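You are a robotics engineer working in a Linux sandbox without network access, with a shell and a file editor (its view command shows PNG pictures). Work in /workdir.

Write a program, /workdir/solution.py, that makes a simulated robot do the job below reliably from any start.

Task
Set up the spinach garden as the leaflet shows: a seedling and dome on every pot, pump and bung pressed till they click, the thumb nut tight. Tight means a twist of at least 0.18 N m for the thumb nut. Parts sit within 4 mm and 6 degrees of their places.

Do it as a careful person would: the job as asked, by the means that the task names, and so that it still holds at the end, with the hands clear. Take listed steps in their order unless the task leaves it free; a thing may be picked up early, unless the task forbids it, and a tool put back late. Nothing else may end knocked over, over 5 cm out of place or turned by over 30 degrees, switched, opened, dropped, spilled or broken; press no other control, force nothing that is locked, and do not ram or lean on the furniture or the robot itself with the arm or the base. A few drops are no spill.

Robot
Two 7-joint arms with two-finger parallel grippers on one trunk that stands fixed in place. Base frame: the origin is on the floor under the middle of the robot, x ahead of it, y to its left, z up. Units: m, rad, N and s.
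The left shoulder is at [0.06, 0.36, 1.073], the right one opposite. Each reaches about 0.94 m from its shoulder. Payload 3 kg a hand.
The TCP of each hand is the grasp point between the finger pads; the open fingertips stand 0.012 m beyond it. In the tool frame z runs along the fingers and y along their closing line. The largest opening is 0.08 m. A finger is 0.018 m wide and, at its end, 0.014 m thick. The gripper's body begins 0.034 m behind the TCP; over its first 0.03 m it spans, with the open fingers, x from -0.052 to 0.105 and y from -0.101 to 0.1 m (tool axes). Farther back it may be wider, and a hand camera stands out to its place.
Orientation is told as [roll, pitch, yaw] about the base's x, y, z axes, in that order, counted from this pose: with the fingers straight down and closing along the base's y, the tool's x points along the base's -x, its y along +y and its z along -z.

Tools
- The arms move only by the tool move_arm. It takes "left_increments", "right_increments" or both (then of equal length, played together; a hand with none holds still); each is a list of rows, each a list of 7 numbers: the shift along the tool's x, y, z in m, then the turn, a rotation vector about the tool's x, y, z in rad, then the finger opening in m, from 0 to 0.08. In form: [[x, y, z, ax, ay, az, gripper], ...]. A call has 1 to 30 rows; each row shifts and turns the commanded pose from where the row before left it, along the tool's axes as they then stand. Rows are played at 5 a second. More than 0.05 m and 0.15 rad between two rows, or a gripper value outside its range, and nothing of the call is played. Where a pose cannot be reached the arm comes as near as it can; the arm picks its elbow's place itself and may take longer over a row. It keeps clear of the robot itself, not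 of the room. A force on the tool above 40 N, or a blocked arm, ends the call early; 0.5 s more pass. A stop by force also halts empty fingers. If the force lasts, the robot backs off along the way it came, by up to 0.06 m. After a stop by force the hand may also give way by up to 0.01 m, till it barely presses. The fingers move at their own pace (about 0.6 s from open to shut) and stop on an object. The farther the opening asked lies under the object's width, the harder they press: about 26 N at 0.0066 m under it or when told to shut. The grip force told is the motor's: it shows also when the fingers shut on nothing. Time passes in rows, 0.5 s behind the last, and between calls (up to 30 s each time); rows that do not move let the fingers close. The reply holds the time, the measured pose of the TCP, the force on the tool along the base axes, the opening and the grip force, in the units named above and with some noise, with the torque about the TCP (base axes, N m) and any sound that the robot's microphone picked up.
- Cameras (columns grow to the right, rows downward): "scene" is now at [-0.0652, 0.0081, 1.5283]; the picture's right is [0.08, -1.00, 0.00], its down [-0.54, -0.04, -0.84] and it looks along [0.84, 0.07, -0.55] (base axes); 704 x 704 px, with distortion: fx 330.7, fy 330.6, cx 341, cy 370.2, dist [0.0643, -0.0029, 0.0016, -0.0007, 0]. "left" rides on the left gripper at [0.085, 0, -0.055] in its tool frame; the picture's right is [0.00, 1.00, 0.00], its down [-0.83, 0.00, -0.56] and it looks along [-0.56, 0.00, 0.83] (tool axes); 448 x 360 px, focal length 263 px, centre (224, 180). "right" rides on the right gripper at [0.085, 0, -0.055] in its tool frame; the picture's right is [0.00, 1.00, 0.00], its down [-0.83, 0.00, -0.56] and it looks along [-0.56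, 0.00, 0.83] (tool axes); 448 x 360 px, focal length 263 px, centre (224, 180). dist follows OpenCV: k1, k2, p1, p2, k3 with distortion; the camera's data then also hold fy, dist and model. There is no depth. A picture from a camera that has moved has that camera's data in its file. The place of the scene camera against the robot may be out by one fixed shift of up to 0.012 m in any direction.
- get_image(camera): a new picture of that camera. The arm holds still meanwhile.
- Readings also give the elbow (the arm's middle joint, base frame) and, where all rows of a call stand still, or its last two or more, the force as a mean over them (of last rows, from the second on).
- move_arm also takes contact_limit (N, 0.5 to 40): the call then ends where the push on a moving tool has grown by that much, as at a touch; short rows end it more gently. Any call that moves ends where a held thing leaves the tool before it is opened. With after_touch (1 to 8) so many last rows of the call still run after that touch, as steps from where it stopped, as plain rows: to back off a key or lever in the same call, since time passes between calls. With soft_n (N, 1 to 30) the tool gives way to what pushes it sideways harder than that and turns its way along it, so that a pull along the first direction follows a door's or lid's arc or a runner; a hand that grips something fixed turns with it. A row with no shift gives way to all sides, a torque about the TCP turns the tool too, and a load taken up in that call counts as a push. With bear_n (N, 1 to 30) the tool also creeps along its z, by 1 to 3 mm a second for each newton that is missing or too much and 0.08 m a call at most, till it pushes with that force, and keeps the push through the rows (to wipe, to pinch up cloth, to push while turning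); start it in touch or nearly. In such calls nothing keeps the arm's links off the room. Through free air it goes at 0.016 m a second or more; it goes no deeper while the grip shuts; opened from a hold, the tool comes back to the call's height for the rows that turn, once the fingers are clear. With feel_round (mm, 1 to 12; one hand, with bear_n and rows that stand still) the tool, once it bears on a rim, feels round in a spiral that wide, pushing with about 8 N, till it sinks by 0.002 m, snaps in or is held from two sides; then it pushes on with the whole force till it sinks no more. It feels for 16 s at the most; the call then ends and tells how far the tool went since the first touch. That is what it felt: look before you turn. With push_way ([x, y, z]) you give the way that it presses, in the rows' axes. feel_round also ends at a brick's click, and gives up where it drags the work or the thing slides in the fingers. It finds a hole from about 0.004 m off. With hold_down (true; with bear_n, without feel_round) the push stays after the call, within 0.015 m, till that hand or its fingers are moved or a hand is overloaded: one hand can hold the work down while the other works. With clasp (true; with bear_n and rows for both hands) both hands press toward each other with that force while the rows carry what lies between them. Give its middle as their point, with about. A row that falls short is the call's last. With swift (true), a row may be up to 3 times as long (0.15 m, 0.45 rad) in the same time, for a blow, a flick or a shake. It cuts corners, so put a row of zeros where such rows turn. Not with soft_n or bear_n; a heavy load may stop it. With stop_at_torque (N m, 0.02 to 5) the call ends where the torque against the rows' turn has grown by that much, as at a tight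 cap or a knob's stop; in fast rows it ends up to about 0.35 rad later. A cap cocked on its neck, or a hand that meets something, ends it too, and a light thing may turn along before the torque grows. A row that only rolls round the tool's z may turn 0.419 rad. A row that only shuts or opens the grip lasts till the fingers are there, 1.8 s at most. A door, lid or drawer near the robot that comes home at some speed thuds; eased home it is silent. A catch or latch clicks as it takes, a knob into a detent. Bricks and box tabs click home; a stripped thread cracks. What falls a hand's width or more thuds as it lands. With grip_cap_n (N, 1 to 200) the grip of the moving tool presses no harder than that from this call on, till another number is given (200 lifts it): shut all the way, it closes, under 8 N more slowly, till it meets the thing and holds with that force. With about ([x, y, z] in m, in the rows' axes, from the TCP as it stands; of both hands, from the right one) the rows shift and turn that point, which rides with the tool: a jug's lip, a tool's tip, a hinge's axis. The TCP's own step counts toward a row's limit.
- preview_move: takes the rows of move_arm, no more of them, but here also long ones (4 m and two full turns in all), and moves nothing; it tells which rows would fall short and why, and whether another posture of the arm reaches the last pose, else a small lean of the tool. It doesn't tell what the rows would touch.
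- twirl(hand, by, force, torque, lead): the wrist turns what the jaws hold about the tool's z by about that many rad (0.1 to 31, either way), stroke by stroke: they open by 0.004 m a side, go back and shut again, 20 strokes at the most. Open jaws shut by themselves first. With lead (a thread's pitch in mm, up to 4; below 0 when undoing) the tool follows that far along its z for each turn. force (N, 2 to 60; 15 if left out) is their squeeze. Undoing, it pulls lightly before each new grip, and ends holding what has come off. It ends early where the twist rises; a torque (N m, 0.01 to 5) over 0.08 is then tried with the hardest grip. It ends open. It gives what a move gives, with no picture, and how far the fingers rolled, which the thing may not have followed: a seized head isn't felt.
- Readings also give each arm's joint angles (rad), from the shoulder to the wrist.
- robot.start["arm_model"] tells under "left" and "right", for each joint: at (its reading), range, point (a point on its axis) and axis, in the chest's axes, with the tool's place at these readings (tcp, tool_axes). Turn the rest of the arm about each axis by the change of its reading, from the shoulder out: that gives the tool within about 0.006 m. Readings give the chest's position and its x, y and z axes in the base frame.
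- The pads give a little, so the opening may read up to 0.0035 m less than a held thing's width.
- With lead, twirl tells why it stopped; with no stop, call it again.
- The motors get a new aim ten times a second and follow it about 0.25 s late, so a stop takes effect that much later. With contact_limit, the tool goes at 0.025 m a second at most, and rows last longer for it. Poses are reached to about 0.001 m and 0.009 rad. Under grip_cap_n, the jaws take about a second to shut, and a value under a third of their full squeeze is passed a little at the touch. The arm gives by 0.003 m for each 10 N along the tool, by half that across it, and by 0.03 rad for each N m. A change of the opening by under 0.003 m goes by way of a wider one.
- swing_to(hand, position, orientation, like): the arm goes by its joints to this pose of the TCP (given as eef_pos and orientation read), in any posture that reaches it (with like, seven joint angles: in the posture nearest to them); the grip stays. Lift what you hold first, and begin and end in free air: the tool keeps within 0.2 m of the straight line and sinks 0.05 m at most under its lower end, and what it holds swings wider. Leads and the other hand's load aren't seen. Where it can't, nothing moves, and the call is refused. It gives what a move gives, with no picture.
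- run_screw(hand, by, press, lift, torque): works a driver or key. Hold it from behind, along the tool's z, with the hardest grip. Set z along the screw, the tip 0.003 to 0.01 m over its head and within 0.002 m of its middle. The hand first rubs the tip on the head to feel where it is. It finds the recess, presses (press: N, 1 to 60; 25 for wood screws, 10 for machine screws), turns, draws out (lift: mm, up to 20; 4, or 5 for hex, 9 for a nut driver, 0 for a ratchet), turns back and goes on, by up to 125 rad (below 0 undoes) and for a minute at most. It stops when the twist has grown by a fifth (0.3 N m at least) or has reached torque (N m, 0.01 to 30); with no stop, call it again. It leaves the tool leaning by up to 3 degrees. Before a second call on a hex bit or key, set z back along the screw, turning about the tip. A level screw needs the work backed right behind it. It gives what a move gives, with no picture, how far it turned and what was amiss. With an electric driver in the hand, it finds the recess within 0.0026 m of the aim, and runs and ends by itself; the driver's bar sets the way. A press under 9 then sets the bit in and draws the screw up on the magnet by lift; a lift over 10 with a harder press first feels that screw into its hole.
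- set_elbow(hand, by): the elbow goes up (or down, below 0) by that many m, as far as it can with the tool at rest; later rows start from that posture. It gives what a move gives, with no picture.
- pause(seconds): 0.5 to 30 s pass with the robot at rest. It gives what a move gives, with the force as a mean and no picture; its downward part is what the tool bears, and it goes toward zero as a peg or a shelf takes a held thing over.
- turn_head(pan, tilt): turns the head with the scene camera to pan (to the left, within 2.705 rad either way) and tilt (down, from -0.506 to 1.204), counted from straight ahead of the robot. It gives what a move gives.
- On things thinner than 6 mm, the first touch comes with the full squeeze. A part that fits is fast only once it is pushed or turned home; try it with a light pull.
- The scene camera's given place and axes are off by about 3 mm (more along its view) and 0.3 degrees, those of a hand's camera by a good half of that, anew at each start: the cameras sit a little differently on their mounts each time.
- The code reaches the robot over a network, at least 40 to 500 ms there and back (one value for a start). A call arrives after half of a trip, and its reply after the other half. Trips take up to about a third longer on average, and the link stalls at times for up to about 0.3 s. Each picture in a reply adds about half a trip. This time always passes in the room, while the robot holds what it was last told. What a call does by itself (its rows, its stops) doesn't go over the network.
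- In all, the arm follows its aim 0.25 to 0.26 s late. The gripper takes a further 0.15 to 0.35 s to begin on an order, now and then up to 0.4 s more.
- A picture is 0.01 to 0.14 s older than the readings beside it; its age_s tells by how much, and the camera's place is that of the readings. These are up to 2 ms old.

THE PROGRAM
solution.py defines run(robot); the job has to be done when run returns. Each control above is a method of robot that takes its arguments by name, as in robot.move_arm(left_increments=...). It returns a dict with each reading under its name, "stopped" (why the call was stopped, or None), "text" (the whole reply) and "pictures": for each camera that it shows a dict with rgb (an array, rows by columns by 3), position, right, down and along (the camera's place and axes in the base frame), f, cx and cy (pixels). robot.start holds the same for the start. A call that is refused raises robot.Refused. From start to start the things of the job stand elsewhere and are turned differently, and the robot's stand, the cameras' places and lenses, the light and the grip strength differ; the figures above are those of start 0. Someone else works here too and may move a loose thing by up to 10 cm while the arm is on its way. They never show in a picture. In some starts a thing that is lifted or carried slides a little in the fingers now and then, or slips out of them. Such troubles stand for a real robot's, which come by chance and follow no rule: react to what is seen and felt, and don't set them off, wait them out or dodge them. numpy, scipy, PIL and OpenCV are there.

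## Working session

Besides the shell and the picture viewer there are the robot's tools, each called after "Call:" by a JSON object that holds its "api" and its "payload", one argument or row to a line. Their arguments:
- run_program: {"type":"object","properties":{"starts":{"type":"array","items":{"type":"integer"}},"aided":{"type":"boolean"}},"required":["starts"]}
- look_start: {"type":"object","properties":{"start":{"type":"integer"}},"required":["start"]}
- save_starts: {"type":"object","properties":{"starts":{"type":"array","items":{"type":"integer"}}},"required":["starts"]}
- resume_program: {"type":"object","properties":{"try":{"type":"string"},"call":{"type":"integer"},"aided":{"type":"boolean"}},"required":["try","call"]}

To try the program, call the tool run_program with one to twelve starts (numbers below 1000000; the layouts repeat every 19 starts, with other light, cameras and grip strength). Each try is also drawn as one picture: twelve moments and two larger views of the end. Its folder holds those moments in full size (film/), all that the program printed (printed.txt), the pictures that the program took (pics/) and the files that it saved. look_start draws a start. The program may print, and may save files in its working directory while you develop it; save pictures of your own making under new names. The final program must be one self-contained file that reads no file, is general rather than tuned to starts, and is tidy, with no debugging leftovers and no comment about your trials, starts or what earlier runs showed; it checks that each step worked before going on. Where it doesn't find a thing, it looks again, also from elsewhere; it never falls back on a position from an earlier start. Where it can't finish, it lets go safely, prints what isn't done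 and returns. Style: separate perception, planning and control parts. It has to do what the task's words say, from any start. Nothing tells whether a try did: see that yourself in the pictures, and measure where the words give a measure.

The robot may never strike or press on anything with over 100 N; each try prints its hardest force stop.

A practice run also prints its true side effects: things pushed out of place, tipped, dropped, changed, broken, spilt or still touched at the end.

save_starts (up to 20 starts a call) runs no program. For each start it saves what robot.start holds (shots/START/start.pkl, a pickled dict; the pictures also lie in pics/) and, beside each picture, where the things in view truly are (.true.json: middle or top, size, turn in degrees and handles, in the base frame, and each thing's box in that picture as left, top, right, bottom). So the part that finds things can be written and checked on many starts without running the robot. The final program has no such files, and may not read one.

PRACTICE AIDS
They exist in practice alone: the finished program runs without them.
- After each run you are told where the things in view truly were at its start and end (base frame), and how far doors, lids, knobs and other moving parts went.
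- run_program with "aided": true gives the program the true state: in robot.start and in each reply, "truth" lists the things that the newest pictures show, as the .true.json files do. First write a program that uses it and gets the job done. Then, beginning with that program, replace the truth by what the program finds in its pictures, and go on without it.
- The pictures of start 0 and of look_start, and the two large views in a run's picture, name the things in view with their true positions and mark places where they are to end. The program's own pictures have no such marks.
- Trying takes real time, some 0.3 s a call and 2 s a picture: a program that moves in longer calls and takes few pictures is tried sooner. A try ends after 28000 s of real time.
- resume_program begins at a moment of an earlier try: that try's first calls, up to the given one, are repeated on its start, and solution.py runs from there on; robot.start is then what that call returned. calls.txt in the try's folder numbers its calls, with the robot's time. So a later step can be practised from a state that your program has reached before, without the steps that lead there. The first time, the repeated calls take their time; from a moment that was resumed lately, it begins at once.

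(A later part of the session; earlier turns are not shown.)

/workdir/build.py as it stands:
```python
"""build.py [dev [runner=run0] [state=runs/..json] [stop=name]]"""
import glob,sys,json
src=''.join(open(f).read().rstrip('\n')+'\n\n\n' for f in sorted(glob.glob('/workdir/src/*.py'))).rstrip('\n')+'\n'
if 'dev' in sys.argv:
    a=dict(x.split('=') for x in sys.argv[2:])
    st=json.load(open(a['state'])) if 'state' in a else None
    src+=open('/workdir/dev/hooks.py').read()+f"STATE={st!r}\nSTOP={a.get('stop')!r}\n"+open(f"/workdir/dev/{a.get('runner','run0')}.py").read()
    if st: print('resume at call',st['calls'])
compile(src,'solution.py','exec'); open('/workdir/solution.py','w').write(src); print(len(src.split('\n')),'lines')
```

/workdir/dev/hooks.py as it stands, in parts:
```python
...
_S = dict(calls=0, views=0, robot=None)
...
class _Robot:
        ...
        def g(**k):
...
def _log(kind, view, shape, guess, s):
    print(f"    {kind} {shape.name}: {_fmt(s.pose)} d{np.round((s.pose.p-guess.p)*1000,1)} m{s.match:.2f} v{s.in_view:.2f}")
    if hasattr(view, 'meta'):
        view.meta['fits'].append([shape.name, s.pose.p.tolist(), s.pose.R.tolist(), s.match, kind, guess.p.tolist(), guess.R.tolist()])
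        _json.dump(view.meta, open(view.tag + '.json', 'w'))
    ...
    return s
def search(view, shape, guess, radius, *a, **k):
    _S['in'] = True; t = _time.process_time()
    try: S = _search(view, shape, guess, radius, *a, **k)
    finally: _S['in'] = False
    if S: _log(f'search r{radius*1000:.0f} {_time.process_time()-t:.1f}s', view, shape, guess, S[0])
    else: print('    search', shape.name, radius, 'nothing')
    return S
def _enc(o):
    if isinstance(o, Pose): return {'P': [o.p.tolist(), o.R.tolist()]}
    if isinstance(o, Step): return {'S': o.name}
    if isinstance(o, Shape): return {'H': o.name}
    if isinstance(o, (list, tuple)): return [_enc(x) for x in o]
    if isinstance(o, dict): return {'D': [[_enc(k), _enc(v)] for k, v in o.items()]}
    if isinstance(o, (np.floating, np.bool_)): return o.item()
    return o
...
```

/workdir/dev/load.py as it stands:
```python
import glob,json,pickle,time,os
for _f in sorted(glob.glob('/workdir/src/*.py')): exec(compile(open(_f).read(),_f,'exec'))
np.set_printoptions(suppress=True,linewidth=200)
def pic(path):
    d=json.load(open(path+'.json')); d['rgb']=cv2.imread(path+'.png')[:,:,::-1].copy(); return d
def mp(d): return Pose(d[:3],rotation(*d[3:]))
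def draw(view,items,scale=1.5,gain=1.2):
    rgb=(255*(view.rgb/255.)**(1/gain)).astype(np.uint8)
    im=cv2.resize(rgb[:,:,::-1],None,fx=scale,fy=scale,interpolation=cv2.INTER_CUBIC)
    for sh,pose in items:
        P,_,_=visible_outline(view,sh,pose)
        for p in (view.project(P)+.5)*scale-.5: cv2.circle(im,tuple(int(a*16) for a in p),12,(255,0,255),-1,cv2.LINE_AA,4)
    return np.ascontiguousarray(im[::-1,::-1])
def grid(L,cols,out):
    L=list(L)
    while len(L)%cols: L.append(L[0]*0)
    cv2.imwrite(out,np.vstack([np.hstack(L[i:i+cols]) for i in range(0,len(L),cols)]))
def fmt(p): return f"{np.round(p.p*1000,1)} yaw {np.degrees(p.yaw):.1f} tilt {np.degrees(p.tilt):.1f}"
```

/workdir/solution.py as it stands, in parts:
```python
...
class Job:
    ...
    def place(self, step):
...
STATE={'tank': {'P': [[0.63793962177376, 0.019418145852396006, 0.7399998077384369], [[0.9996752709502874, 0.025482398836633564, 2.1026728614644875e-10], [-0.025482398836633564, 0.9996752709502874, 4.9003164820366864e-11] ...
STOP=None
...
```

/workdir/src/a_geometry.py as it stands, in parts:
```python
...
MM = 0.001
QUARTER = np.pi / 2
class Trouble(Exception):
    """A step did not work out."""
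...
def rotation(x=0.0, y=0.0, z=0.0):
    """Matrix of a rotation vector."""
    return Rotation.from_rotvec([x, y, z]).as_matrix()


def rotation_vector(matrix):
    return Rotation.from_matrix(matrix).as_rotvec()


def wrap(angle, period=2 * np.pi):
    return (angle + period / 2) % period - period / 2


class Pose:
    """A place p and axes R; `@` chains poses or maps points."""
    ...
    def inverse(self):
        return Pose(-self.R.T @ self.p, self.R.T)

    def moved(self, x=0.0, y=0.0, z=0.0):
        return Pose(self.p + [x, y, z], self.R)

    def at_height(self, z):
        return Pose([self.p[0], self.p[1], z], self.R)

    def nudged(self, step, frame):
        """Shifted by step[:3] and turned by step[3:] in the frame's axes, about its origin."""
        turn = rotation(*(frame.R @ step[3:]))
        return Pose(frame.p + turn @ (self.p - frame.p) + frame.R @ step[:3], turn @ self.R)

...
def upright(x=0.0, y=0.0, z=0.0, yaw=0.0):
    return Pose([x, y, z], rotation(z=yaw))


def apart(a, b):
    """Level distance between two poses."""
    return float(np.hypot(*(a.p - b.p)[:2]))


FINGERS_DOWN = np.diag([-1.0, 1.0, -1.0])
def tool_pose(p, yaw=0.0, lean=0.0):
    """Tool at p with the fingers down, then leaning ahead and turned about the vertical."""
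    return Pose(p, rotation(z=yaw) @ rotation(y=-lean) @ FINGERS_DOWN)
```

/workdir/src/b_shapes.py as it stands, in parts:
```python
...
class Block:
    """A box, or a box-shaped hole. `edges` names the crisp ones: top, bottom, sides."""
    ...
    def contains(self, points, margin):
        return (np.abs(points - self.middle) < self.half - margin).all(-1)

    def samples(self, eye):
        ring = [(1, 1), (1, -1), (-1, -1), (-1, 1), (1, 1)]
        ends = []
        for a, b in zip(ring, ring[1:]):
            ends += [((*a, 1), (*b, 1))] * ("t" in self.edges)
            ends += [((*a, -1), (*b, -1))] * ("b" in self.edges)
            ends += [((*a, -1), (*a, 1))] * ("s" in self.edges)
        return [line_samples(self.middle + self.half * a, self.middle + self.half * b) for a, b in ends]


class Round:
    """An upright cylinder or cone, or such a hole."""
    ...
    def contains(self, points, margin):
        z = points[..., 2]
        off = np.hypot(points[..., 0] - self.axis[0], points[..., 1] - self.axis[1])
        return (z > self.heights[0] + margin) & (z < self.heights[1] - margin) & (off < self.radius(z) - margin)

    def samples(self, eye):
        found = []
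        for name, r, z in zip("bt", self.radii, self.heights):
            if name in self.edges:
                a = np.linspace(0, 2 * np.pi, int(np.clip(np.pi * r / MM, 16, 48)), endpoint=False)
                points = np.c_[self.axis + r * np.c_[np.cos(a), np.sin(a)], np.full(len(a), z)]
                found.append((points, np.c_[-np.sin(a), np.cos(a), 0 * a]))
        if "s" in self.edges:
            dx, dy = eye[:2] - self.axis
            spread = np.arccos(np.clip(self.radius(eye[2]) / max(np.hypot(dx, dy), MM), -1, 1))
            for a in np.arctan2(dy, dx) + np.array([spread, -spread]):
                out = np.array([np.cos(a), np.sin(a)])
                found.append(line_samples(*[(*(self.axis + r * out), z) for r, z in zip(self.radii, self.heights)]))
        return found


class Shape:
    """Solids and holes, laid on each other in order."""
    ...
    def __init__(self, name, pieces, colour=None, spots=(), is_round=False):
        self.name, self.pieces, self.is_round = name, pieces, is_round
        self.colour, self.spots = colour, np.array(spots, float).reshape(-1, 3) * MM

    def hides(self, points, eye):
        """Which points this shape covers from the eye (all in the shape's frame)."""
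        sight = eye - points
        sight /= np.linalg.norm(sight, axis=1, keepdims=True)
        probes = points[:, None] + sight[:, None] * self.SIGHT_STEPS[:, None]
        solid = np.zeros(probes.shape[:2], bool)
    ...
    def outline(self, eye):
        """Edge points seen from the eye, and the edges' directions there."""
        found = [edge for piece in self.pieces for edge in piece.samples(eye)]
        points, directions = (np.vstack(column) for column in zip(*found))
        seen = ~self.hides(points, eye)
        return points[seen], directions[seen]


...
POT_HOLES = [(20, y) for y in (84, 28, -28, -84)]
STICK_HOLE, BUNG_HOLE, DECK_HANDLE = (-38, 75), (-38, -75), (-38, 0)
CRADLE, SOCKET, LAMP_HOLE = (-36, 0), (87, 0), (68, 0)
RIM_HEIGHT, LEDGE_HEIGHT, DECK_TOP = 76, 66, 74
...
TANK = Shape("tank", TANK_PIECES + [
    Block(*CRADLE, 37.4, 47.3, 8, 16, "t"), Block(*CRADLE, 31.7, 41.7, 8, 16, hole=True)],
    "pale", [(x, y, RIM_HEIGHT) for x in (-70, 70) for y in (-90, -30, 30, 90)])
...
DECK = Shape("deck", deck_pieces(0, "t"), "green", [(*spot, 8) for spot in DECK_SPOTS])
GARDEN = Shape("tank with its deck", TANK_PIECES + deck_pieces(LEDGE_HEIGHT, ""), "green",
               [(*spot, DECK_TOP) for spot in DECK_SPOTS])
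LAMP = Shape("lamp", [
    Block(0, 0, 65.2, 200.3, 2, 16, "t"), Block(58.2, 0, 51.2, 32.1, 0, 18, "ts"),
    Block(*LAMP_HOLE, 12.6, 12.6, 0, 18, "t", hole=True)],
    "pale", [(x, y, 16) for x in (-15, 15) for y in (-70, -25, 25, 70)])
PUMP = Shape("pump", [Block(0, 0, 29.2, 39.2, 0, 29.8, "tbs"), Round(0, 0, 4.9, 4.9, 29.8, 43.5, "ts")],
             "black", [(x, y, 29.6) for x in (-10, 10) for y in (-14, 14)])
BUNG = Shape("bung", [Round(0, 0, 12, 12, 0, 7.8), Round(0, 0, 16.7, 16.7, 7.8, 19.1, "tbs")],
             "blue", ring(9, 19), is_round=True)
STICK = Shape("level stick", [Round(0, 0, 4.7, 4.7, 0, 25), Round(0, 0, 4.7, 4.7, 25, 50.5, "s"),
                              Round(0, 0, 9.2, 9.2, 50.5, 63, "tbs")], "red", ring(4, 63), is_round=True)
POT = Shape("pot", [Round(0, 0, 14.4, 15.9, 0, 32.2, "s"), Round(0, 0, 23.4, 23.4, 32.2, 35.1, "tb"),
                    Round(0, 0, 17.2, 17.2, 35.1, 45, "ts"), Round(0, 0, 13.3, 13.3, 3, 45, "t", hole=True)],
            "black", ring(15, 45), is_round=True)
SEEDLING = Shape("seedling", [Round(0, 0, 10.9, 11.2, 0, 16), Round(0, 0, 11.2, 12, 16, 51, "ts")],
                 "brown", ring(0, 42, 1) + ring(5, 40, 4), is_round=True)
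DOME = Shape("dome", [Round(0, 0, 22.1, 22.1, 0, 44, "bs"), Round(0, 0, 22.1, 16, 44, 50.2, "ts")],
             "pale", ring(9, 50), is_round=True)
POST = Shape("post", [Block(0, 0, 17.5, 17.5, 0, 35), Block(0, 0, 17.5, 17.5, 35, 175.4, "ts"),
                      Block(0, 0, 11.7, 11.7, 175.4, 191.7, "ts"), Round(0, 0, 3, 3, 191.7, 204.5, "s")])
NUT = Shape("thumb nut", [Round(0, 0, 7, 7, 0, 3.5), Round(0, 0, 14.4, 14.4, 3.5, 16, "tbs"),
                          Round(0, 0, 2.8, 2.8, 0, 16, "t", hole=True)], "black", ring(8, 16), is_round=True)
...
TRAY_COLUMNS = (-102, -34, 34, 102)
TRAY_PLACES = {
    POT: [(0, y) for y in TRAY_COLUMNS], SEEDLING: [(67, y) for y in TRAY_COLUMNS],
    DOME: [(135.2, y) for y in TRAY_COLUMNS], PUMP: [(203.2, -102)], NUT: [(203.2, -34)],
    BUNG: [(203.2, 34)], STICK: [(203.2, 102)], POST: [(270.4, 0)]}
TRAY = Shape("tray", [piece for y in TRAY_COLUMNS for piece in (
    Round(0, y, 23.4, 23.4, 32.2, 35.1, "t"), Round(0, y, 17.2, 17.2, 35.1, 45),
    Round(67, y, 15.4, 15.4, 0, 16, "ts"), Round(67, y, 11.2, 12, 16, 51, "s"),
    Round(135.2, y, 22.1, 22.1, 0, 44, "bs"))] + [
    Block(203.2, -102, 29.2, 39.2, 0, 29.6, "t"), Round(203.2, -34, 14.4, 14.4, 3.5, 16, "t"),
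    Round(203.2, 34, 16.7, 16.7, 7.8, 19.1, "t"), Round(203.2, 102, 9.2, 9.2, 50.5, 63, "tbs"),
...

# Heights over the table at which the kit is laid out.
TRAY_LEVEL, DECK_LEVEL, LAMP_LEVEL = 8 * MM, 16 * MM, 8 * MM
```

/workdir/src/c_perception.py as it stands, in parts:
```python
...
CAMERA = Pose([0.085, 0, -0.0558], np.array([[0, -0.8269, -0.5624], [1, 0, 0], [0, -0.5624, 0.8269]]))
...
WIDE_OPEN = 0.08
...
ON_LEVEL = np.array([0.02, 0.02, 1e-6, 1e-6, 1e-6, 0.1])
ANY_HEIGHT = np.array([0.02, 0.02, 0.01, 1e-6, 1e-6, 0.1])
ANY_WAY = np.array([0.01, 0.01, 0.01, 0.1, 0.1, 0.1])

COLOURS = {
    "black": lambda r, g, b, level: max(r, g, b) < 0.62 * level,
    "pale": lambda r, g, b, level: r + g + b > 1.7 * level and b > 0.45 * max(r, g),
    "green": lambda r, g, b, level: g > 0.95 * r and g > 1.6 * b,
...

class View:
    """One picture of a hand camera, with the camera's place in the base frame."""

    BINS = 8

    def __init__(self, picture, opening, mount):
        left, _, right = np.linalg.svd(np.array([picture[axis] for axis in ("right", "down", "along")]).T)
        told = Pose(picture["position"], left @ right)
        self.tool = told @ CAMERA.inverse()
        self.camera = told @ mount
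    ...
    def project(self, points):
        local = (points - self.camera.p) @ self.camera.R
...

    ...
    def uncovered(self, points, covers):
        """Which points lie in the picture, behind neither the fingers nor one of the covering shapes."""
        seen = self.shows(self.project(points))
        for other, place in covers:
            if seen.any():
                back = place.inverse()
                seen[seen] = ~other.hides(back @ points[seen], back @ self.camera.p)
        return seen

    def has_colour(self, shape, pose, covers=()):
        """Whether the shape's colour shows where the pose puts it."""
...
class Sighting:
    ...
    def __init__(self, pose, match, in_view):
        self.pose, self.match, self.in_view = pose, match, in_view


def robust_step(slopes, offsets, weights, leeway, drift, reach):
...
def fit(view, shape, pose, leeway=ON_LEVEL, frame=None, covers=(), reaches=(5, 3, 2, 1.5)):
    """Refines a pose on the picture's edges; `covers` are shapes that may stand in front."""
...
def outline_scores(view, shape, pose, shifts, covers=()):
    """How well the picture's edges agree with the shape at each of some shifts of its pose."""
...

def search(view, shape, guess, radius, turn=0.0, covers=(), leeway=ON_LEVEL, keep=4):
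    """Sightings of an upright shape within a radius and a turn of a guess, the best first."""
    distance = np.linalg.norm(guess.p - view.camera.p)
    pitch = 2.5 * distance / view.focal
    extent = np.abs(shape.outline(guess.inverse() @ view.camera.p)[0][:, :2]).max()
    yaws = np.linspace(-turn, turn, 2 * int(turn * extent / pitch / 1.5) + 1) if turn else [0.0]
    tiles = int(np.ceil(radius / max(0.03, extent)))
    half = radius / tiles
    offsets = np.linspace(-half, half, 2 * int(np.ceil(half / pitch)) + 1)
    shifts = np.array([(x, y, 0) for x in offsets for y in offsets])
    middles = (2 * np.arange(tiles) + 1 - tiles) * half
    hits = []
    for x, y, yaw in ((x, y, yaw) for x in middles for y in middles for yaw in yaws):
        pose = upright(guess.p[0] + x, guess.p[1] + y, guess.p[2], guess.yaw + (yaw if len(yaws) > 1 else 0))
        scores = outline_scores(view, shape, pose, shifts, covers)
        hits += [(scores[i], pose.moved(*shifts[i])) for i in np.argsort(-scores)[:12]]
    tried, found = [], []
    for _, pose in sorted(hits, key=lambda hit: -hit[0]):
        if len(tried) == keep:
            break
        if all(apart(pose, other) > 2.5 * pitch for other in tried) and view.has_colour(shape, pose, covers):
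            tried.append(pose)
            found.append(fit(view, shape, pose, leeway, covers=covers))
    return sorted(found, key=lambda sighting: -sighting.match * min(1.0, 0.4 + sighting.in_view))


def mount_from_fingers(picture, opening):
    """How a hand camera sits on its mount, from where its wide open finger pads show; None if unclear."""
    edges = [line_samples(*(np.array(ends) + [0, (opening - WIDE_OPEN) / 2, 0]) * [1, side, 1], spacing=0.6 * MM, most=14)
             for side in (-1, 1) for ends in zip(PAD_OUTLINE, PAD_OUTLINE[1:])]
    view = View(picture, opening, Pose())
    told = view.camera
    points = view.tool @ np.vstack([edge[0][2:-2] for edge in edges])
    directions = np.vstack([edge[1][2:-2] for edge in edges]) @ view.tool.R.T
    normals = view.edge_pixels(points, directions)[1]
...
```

View /workdir/tmp/a.png

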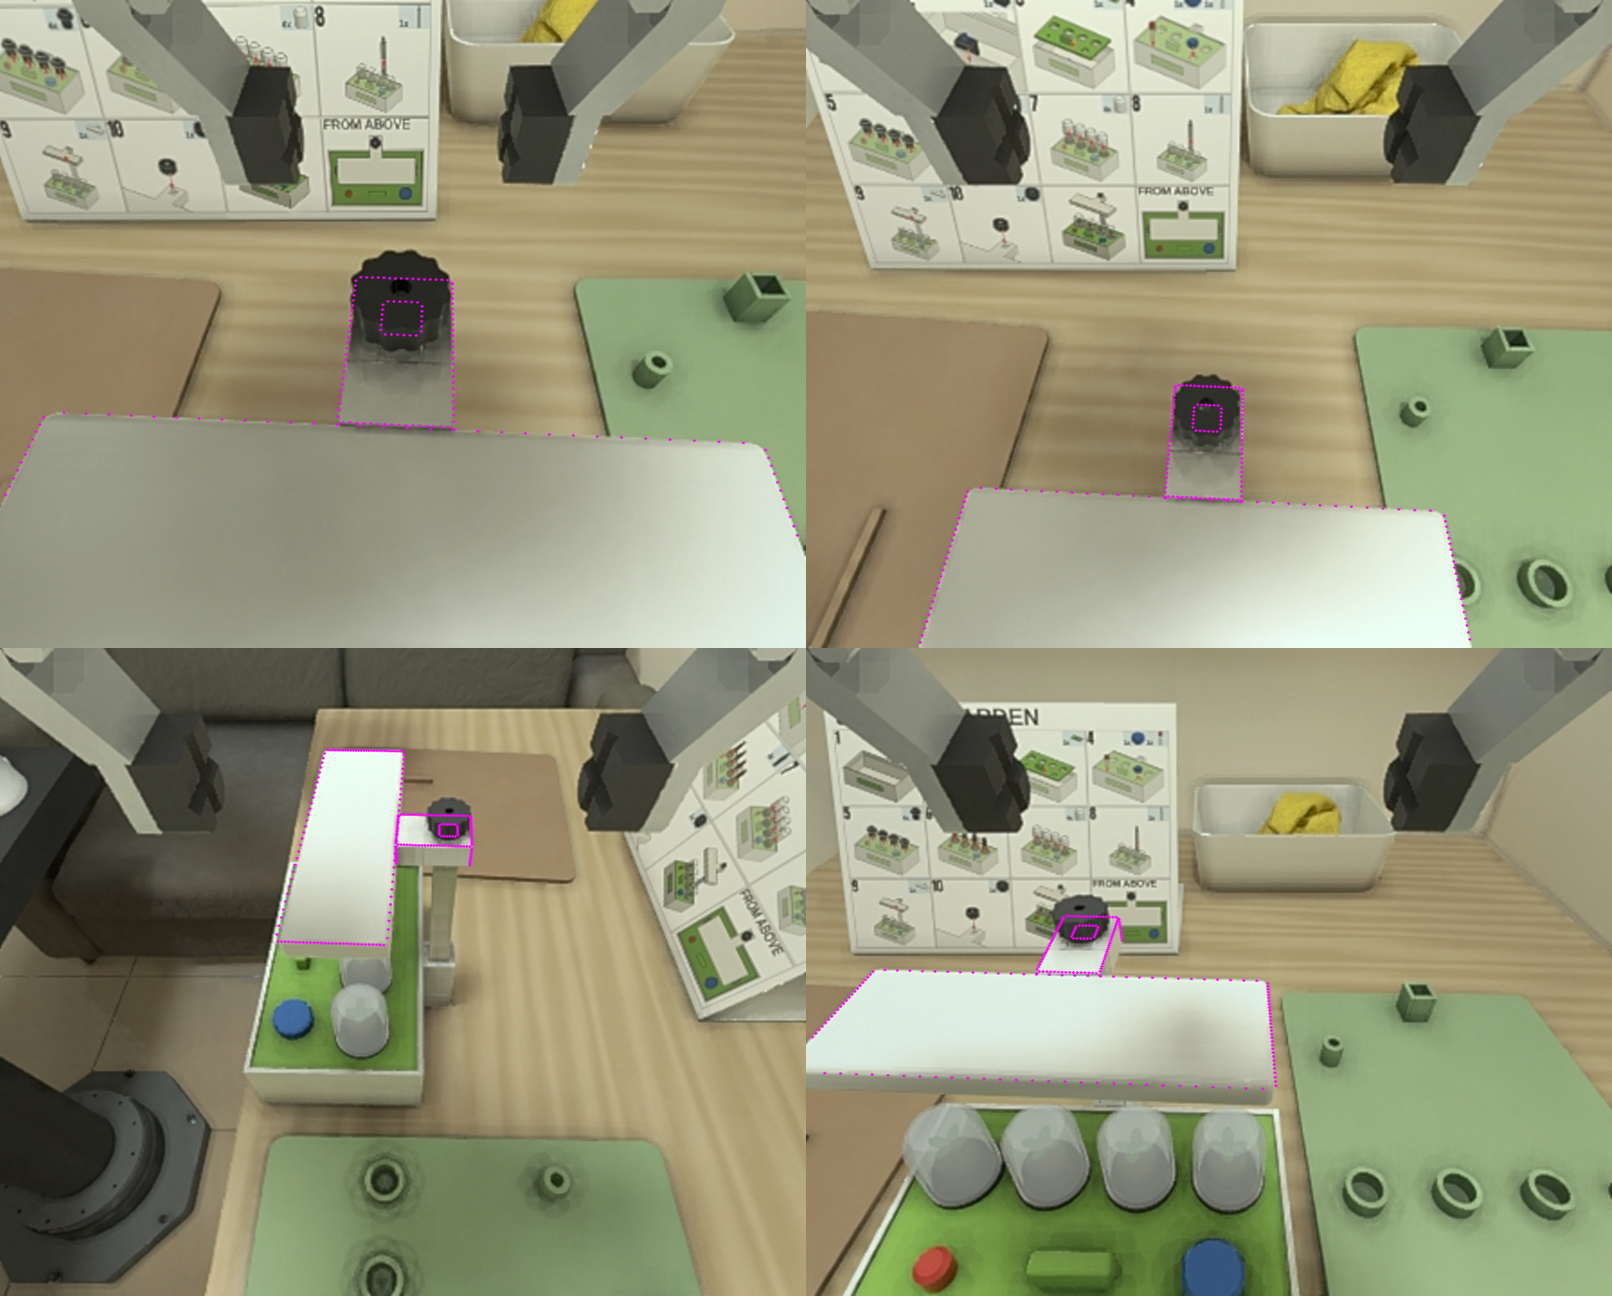

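```bash
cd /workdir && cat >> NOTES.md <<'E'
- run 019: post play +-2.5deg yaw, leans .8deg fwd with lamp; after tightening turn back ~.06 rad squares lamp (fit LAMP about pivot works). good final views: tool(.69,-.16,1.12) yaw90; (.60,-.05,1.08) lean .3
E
cp -r src src_old1
python3 - <<'E'
p='src/b_shapes.py'; s=open(p).read()
s=s.replace('''    def samples(self, eye):
        ring = [(1, 1), (1, -1), (-1, -1), (-1, 1), (1, 1)]
        ends = []
        for a, b in zip(ring, ring[1:]):
            ends += [((*a, 1), (*b, 1))] * ("t" in self.edges)
            ends += [((*a, -1), (*b, -1))] * ("b" in self.edges)
            ends += [((*a, -1), (*a, 1))] * ("s" in self.edges)
''','''    def samples(self, edges, eye):
        corners = [(1, 1), (1, -1), (-1, -1), (-1, 1), (1, 1)]
        ends = []
        for a, b in zip(corners, corners[1:]):
            ends += [((*a, 1), (*b, 1))] * ("t" in edges)
            ends += [((*a, -1), (*b, -1))] * ("b" in edges)
            ends += [((*a, -1), (*a, 1))] * ("s" in edges)
''')
s=s.replace('''    def samples(self, eye):
        found = []''','''    def samples(self, edges, eye):
        found = []''').replace("if name in self.edges:","if name in edges:").replace('if "s" in self.edges:','if "s" in edges:')
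s=s.replace('''.reshape(-1, 3) * MM

''','''.reshape(-1, 3) * MM
        self.hull = np.vstack([points for piece in pieces if not piece.hole
                               for points, _ in piece.samples("tbs", np.array([1.0, 0, 0]))])
        self.middle = (self.hull.min(0) + self.hull.max(0)) / 2
        self.radius = float(np.linalg.norm(self.hull - self.middle, axis=1).max())

''')
s=s.replace("for edge in piece.samples(eye)]","for edge in piece.samples(piece.edges, eye)]")
s=s.replace('''# Heights over the table at which''','''HOLDERS = Shape("holders on the tray", [Round(67, y, 15.4, 15.4, 0, 16) for y in TRAY_COLUMNS] + [
    Round(203.2, 102, 10, 10, 0, 25), Block(270.4, 0, 26.7, 26.7, 0, 34.3)])
TRAY_AREA = Block(135.5, 0, 339, 274, -1000, 1000)

# Heights over the table at which''')
s=s.replace('''    Block(*LAMP_HOLE, 12.6, 12.6, 0, 18, "t", hole=True)],''','''    Block(*LAMP_HOLE, 12.6, 12.6, 0, 18, "t", hole=True)],''')
open(p,'w').write(s)

p='src/c_perception.py'; s=open(p).read()
s=s.replace('''        for other, place in covers:
            if seen.any():
                back = place.inverse()
                seen[seen] = ~other.hides(back @ points[seen], back @ self.camera.p)
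        return seen
''','''        seen[seen] = ~covered(points[seen], self.camera.p, covers)
        return seen
''')
s=s.replace('''class View:
''','''def covered(points, eye, covers):
    """Which points lie behind one of the covers, each a shape and its pose."""
    hidden = np.zeros(len(points), bool)
    sight = (points - eye) / np.linalg.norm(points - eye, axis=1, keepdims=True)
    for shape, pose in covers:
        near = ~hidden & (np.linalg.norm(np.cross(sight, pose @ shape.middle - eye), axis=1) < shape.radius)
        if near.any():
            back = pose.inverse()
            hidden[near] = shape.hides(back @ points[near], back @ eye)
    return hidden


class View:
''')
s=s.replace('''        self.pose, self.match, self.in_view = pose, match, in_view
''','''        self.pose, self.match, self.in_view = pose, match, in_view
        self.merit = match * min(1.0, 0.4 + in_view)
''')
s=s.replace('''    for other, place in covers:
        back = place.inverse()
        seen = ~other.hides(back @ points, back @ view.camera.p)
        points, directions = points[seen], directions[seen]
''','''    seen = ~covered(points, view.camera.p, covers)
    points, directions = points[seen], directions[seen]
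''')
old=s[s.index("def search(view"):s.index("def mount_from_fingers")]
new='''def best_fits(view, shape, trials, shifts, leeway, frame=None, covers=(), keep=4, allowed=None):
    """Tries each trial pose at each shift, and refines those that agree best; the best sighting first."""
    hits = []
    for pose in trials:
        scores = outline_scores(view, shape, pose, shifts, covers)
        hits += [(scores[i], pose.moved(*shifts[i])) for i in np.argsort(-scores)[:12]]
    marks = shape.hull[:: len(shape.hull) // 8]
    tried, found = [], []
    for _, pose in sorted(hits, key=lambda hit: -hit[0]):
        if len(tried) == keep:
            break
        pixels = view.project(pose @ marks)
        if any(np.linalg.norm(pixels - other, axis=1).max() < 6 for other in tried):
            continue
        if (allowed is None or allowed(pose)) and view.has_colour(shape, pose, covers):
            tried.append(pixels)
            found.append(fit(view, shape, pose, leeway, frame, covers))
    return sorted(found, key=lambda sighting: -sighting.merit)


def search(view, shape, guess, radius, turn=0.0, covers=(), **options):
    """Sightings of a shape, at a guess's height and tilt, within a radius and a turn of it."""
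    pitch = 2.5 * np.linalg.norm(guess @ shape.middle - view.camera.p) / view.focal
    extent = np.abs((shape.hull @ guess.R.T)[:, :2]).max()
    count = int(turn * extent / pitch / 1.5)
    yaws = np.linspace(-turn, turn, 2 * count + 1) if count else [0.0]
    tiles = int(np.ceil(radius / max(0.03, extent)))
    half = radius / tiles
    offsets = np.linspace(-half, half, 2 * int(np.ceil(half / pitch)) + 1)
    middles = (2 * np.arange(tiles) + 1 - tiles) * half
    trials = [Pose(guess.p + (x, y, 0), rotation(z=yaw) @ guess.R) for x in middles for y in middles for yaw in yaws]
    shifts = np.array([(x, y, 0) for x in offsets for y in offsets])
    return best_fits(view, shape, trials, shifts, ON_LEVEL, covers=covers, **options)


def locate(view, shape, guess, covers=()):
    """Pose of a thing that is where it was thought to be, or very near; None if it is not seen there."""
    found = [fit(view, shape, guess, covers=covers)]
    if found[0].match < 0.8:
        found += search(view, shape, guess, 0.007, 0.0 if shape.is_round else 0.04, covers)
    best = max(found, key=lambda sighting: sighting.merit)
    return best.pose if best.match > SURE else None


def locate_held(view, shape, grip):
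    """Sighting of a part in the fingers, last seen at `grip`: it may have slid or swung between the pads."""
    guess = view.tool @ grip
    stayed = fit(view, shape, guess, IN_PADS, view.tool)
    trials = [guess.nudged(np.array([0, 0, 0, 0, swing, 0]), view.tool) for swing in np.linspace(-0.6, 0.6, 25)]
    shifts = np.array([(x, 0, z) for x in range(-14, 15) for z in range(-10, 21)]) * MM @ view.tool.R.T
    slid = best_fits(view, shape, trials, shifts, IN_PADS, view.tool)
    return slid[0] if slid and slid[0].match > stayed.match + 0.1 else stayed


'''
s=s.replace(old,new)
s=s.replace('''ANY_WAY = np.array([0.01, 0.01, 0.01, 0.1, 0.1, 0.1])
''','''ANY_WAY = np.array([0.01, 0.01, 0.01, 0.1, 0.1, 0.1])
IN_PADS = np.array([0.004, 0.001, 0.004, 0.02, 0.1, 0.05])
ON_TENON = np.array([0.005, 0.005, 0.0003, 0.03, 0.03, 0.05])
SURE = 0.55     # share of an outline that has to match for a thing to count as seen
''')
open(p,'w').write(s)
E
cat > src/d_planning.py <<'E'
# =============================================================================
# Planning
# =============================================================================

TABLE = 0.74
SHOULDERS = {"left": np.array([0.06, 0.36, 1.073]), "right": np.array([0.06, -0.36, 1.073])}
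EASY_STRETCH, FULL_STRETCH = 0.70, 0.715
TIP = 12 * MM           # from the TCP to the fingertips


def stretch(side, tool):
    """How far the wrist is from the shoulder when the tool has this pose."""
    to_shoulder = SHOULDERS[side] - tool @ (0, 0, -0.207)
    across = to_shoulder - (to_shoulder @ tool.R[:, 2]) * tool.R[:, 2]
    return float(np.linalg.norm(to_shoulder - 0.088 * across / np.linalg.norm(across)))


def lean_to_reach(side, point, yaw, least=0.0, most=0.5):
    """The smallest lean ahead with which the arm reaches a point at ease."""
    for lean in np.arange(least, most, 0.025):
        if stretch(side, tool_pose(point, yaw, lean)) <= EASY_STRETCH:
            return float(lean)
    return most


def viewpoint(side, target, distance, yaw=0.0, lean=0.0):
    """Tool pose from which the hand camera has a point in its middle; leaning more if reach asks for it."""
    while True:
        camera = tool_pose((0, 0, 0), yaw, lean) @ CAMERA
        tool = tool_pose(np.asarray(target) - distance * camera.R[:, 2] - camera.p, yaw, lean)
        if yaw != 0 or lean > 0.5 or stretch(side, tool) <= EASY_STRETCH:
            return tool
        lean += 0.05


def in_the_way(tool, opening, obstacles):
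    """How many of the obstacles' points the hand would meet on coming straight down to a pose."""
    half = opening / MM / 2
    hand = [Block(26.5, 0, 157, 202, -250, -34)] + [
        block for side in (-1, 1) for block in (
            Block(0, side * (half + 7), 18, 14, -7, 12), Block(0, side * (half + 14), 20, 20, -20, -7),
            Block(0, side * (half + 22), 20, 22, -34, -20))]
    near = obstacles[obstacles[:, 2] > tool.p[2] - 0.08]
    points = tool.inverse() @ (near[:, None] - np.arange(0, 0.05, 0.01)[:, None] * (0, 0, 1))
    return int(np.any([block.contains(points, -2 * MM).any(1) for block in hand], axis=0).sum())


class Handling:
    """How a kind of part is held and set in. Lengths are given in mm.

    point: where the TCP goes, in the part's frame; width: the part's width there;
    yaw, lean: of the tool against the part; top: height that open fingers must clear;
    entry: how far over its seat the part first meets the rim of its place;
    hover: how far over its seat it is carried; play: how far off it may be and still go in.
    """

    def __init__(self, side, point, width, yaw, lean, top, entry, hover, play):
        self.side, self.yaw, self.lean = side, yaw, lean
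        self.point, self.width, self.top = np.array(point) * MM, width * MM, top * MM
        self.entry, self.hover, self.play = entry * MM, hover * MM, play * MM
        self.opening = self.width + 14 * MM


HANDLING = {
    PUMP: Handling("right", (0, 0, 43.5), 9.8, 0, 0, 44, 8, 85, 1.2),
    DECK: Handling("left", (*DECK_HANDLE, 22), 11.4, -QUARTER, 0, 28, 10, 30, 1.0),
    STICK: Handling("right", (0, 0, 64.5), 18.4, 0, 0.15, 66, 50.5, 80, 0.9),
    BUNG: Handling("right", (0, 0, 22), 33.4, 0, 0.15, 19, 8, 30, 0.9),
    POT: Handling("right", (0, 0, 48.7), 34.4, QUARTER, 0, 45, 32, 58, 2.0),
    SEEDLING: Handling("right", (0, 0, 55.5), 24, QUARTER, 0, 70, 42, 62, 2.0),
    DOME: Handling("right", (0, 0, 40), 44.2, QUARTER, 0, 50, 19, 48, 2.0),
    POST: Handling("right", (0, 0, 174), 17.5, 0, 0.3, 205, 50, 70, 0.9),
    LAMP: Handling("left", (46, 0, 16), 32.1, 0, 0.1, 18, 16.5, 45, 1.2),
    NUT: Handling("right", (0, 0, 17), 28.8, 0, 0, 16, 11, 45, 1.0),
}

# Heights of the seats in the tank's frame, in mm.
PUMP_SEAT, DECK_SEAT, POST_SEAT = 8, LEDGE_HEIGHT, 26
BUNG_SEAT, STICK_SEAT, POT_SEAT = DECK_TOP - 7.8, DECK_TOP - 50.5, DECK_TOP - 32.2
SEEDLING_SEAT, DOME_SEAT, LAMP_SEAT = POT_SEAT + 3, POT_SEAT + 35.1, POST_SEAT + 175.4
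NUT_SEAT = LAMP_SEAT + 18


class Step:
    """One part of the leaflet: its shape, which one of its kind, and its seat in the tank's frame."""

    def __init__(self, shape, place, height, number=0):
        self.shape, self.number, self.handling = shape, number, HANDLING[shape]
        self.seat = upright(place[0] * MM, place[1] * MM, height * MM)
        self.name = shape.name + (f" {number + 1}" if len(TRAY_PLACES.get(shape, ())) > 1 else "")


def leaflet_steps():
    steps = [Step(PUMP, CRADLE, PUMP_SEAT), Step(DECK, (0, 0), DECK_SEAT),
             Step(STICK, STICK_HOLE, STICK_SEAT), Step(BUNG, BUNG_HOLE, BUNG_SEAT)]
    for shape, height in ((POT, POT_SEAT), (SEEDLING, SEEDLING_SEAT), (DOME, DOME_SEAT)):
        steps += [Step(shape, hole, height, number) for number, hole in enumerate(POT_HOLES)]
    return steps + [Step(POST, SOCKET, POST_SEAT), Step(LAMP, (SOCKET[0] - LAMP_HOLE[0], 0), LAMP_SEAT),
                    Step(NUT, SOCKET, NUT_SEAT)]


class Layout:
    """Where everything is thought to be: loose parts in the base frame, fitted ones on their seats."""

    def __init__(self, steps, tank, tray, deck):
        self.tank, self.tray, self.mat = tank, tray, deck
        self.loose = {step: self.home(step) for step in steps}
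        self.fitted = []

    def home(self, step):
        """Where the kit has a part laid out."""
        if step.shape is DECK:
            return self.mat
        if step.shape is LAMP:
            return (self.mat @ upright(0.152)).at_height(TABLE + LAMP_LEVEL)
        return self.tray @ upright(*np.array(TRAY_PLACES[step.shape][step.number]) * MM)

    def has(self, shape):
        return any(step.shape is shape for step in self.fitted)

    def tank_shape(self):
        return GARDEN if self.has(DECK) else TANK

    def parts(self, but=None):
        """Shapes and poses of the loose parts, and of those fitted to the tank with its deck."""
        placed = {**self.loose, **{step: self.tank @ step.seat for step in self.fitted if step.shape is not DECK}}
        return [(step.shape, pose) for step, pose in placed.items() if step is not but]

    def things(self, but=None):
        return self.parts(but) + [(self.tank_shape(), self.tank), (HOLDERS, self.tray)]

    def obstacles(self, but=None):
        return np.vstack([pose @ shape.hull for shape, pose in self.things(but)])

    def level_at(self, point):
        """Height of what a small part would rest on there."""
        if (np.abs((self.tank.inverse() @ point)[:2]) < (0.072, 0.121)).all():
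            return TABLE + (DECK_TOP if self.has(DECK) else PUMP_SEAT) * MM
        return TABLE + TRAY_LEVEL * bool(TRAY_AREA.contains(self.tray.inverse() @ point, 0))

    def work_place(self):
        """Where the tank is worked on: square, between tray and mat, and within reach of both hands."""
        tray_edge, mat_edge = (self.tray @ (0.03, 0.137, 0))[1], (self.mat @ (-0.05, -0.135, 0))[1]
        y = min((tray_edge + mat_edge) / 2, tray_edge + 0.150)
        return upright(self.tray.p[0] + 0.03, y, TABLE, (self.tray.yaw + self.mat.yaw) / 4)

    def parking(self, side):
        """Where a hand waits, clear of the other one; from there the right camera sees the tank."""
        if side == "left":
            return tool_pose((self.mat.p[0] - 0.05, self.mat.p[1], TABLE + 0.25))
        return tool_pose((self.tank.p[0] + 0.03, self.tank.p[1] - 0.27, TABLE + 0.29), QUARTER)


TURNS = sorted(np.arange(-8, 9) * np.pi / 8, key=abs)


def plan_grasp(step, part, layout):
    """Tool pose that takes hold of a part where it stands; round ones from whichever side is free."""
    how, obstacles = step.handling, layout.obstacles(but=step)
    point, choices = part @ how.point, []
    for turn in TURNS if step.shape.is_round else [0.0]:
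        yaw = part.yaw + how.yaw + turn
        if abs(yaw) < 2.0:
            lean = lean_to_reach(how.side, point, yaw, how.lean, 0.45) if abs(yaw) < 0.65 else 0.0
            choices.append(tool_pose(point, yaw, lean))
    return min(choices, key=lambda tool: (stretch(how.side, tool) > FULL_STRETCH, in_the_way(tool, how.opening, obstacles)))


def squared_grip(step, tool, part):
    """The part's pose in the tool frame once the pads have centred and squared it."""
    how, grip = step.handling, tool.inverse() @ part
    if step.shape.is_round:
        across = (0, 1, 0) - grip.R[1, 2] * grip.R[:, 2]
    else:
        across = grip.R @ rotation(z=how.yaw) @ (0, 1, 0)
    R = rotation(*np.cross(across, (0, 1, 0))) @ grip.R
    return Pose((grip @ how.point) * (1, 0, 1) - R @ how.point, R)


def plan_seating(step, seat, grip, layout):
    """The seat's pose, for a round part turned so that the hand that holds it has room and reach."""
    how, obstacles = step.handling, layout.obstacles(but=step)
    choices = [seat @ upright(yaw=turn) for turn in (TURNS if step.shape.is_round else [0.0])]

    def cost(choice):
        tool = choice @ grip.inverse()
        yaw = np.arctan2(-tool.R[0, 1], tool.R[1, 1])
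        return abs(yaw) > 2.0, stretch(how.side, tool) > FULL_STRETCH, in_the_way(tool, how.opening, obstacles)

    return min(choices, key=cost)


def next_offset(misses, play):
    """Where a hole most likely is, from where it was thought to be, given the offsets at which it was missed."""
    steps = np.arange(-12, 13) * play / 3
    grid = np.array([(x, y) for x in steps for y in steps])
    chance = (1 + (grid ** 2).sum(1) / (1.5 * play) ** 2) ** -2.0
    for miss in misses:
        chance[np.linalg.norm(grid - miss, axis=1) < play] *= 0.1
    within = np.linalg.norm(grid[:, None] - grid, axis=2) < 0.8 * play
    return grid[np.argmax(within @ chance)]
E
cat > src/e_arm.py <<'E'
# =============================================================================
# Control: one arm
# =============================================================================

def rows_between(start, goal, opening, step):
    """Rows of move_arm for a straight way from one tool pose to another."""
    shift, turn = goal.p - start.p, rotation_vector(start.R.T @ goal.R)
    count = int(max(1, np.ceil(np.linalg.norm(shift) / step), np.ceil(np.linalg.norm(turn) / 0.14)))
    return [[*map(float, (start.R @ rotation(*(turn * k / count))).T @ shift / count),
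             *map(float, turn / count), float(opening)] for k in range(count)]


def heading(tool):
    """Turn of the fingers' closing line about the vertical."""
    return float(np.arctan2(-tool.R[0, 1], tool.R[1, 1]))


class Arm:
    """An arm with its gripper and its hand camera."""

    def __init__(self, robot, side):
        self.robot, self.side = robot, side
        self.opening = WIDE_OPEN
        self.mount = Pose()
        self.clicked = False
        self.held_width = None
        self.note(robot.start)

    def note(self, reply):
        def read(name):
            return reply[f"{self.side}_{name}"]

        self.pose = Pose(read("eef_pos"), Rotation.from_euler("xyz", read("orientation")).as_matrix() @ FINGERS_DOWN)
        self.width, self.twist = read("gripper_width"), -float(self.pose.R[:, 2] @ read("moment"))
        self.stopped, self.text = reply.get("stopped"), reply.get("text", "")
        for sound in re.findall("snap|click|pop", str(reply.get("heard"))):
            self.clicked = sound != "pop"

    def play(self, rows, **options):
        for first in range(0, len(rows), 30):
            self.note(self.robot.move_arm(**{f"{self.side}_increments": rows[first:first + 30]}, **options))
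            if self.held_width and (self.width < 0.25 * self.held_width or "left the" in str(self.stopped)):
                self.held_width = None
                raise Trouble("it slipped out of the fingers")
            if self.stopped:
                break

    def still(self, count):
        return [[0.0] * 6 + [float(self.opening)]] * count

    def move(self, *goals, opening=None, step=0.04, rest=0):
        """Goes through free air by way of the given poses."""
        if opening is not None:
            self.opening = opening
        at, rows = self.pose, []
        for goal in goals:
            if abs(heading(goal) - heading(at)) > 3:
                middle = tool_pose((at.p + goal.p) / 2)
                at, rows = middle, rows + rows_between(at, middle, self.opening, step)
            at, rows = goal, rows + rows_between(at, goal, self.opening, step)
        self.play(rows + self.still(rest))
        if self.stopped or np.linalg.norm(self.pose.p - goals[-1].p) > 0.008:
            raise Trouble(f"the {self.side} arm did not get where it was sent ({self.stopped or 'out of reach'})")

    def settle(self, goal, point, tolerance):
        """Goes to a pose near by, and corrects till a point of the tool is within a level tolerance."""
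        self.move(goal, step=0.02, rest=2)
        for _ in range(3):
            error = (self.pose @ point - goal @ point) * (1, 1, 0)
            if np.linalg.norm(error) <= tolerance:
                break
            self.move(self.pose.moved(*(-0.7 * error)), rest=2)

    def descend(self, *legs, limit=3.0):
        """Goes straight down leg by leg, each a height and a row length; True if it touched something."""
        at, rows = self.pose, []
        for height, step in legs:
            if height < at.p[2]:
                rows += rows_between(at, at.at_height(height), self.opening, step)
                at = at.at_height(height)
        self.stopped = None
        self.play(rows, contact_limit=limit)
        return bool(self.stopped)

    def roll(self, angle, step, lead=0.0, **options):
        """Turns clockwise about the fingers' axis, following a thread of this pitch."""
        count = int(np.ceil(abs(angle) / step))
        row = [0.0, 0.0, float(lead * angle / count / (2 * np.pi)), 0.0, 0.0, float(angle / count), float(self.opening)]
        self.play([row] * count + self.still(2), **options)

    def set_fingers(self, opening):
        self.opening, self.held_width = opening, None
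        self.play(self.still(1))

    def grasp(self, width):
        """Shuts the fingers on a thing of this width."""
        self.set_fingers(0.0)
        if not -5 * MM < self.width - width < 2.5 * MM:
            raise Trouble("the fingers did not close on it")
        self.held_width = self.width

    def look(self):
        return View(self.robot.get_image(camera=self.side)["pictures"][self.side], self.width, self.mount)
E
cat > src/f_job.py <<'E'
# =============================================================================
# Control: the job
# =============================================================================

ATTEMPTS = 4
NUT_PITCH, NUT_TWIST, NUT_STROKE = 1 * MM, 0.29, 1.8


class Job:
    """The steps of the work, each with its checks."""

    def __init__(self, robot):
        self.robot = robot
        self.arms = {side: Arm(robot, side) for side in SHOULDERS}
        self.steps = leaflet_steps()
        self.layout = None
        self.grip = None        # pose of the held part in the tool frame
        self.grip_seen = None   # the same, as the camera last saw it

    # --- Moving about ---

    def travel(self, arm, goal, opening=None):
        """Goes up, across and down to a pose, keeping to the front of the tray, away from the post."""
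        height = max(TABLE + (0.12 if arm.held_width else 0.16), arm.pose.p[2], goal.p[2])
        if self.layout.has(POST) and apart(arm.pose, goal) > 0.03 and not arm.held_width:
            height = max(height, TABLE + 0.27)
        way = [arm.pose.at_height(height), goal.at_height(height)]
        if arm.side == "right" and not self.layout.has(POST) and apart(*way) > 0.03 and height < TABLE + 0.24:
            tray = self.layout.tray
            way[1:1] = [Pose(tray @ np.minimum(tray.inverse() @ pose.p, (0.125, 1, 1)), pose.R) for pose in way]
        arm.move(*way, goal, opening=opening, rest=2)

    def park(self, arm):
        self.travel(arm, self.layout.parking(arm.side), WIDE_OPEN)

    # --- Finding things ---

    def survey(self):
        """Finds the deck, the tank and the tray."""
        views = {}
        for side, arm in self.arms.items():
            picture = self.robot.start["pictures"][side]
            arm.mount = mount_from_fingers(picture, arm.width) or Pose()
            views[side] = View(picture, arm.width, arm.mount)
        poses = []
        for shape, side, guess, turn in ((TANK, "left", upright(0.8, 0, TABLE), 0.6),
                                         (TRAY, "right", upright(0.66, -0.3, TABLE + TRAY_LEVEL), 0.3),
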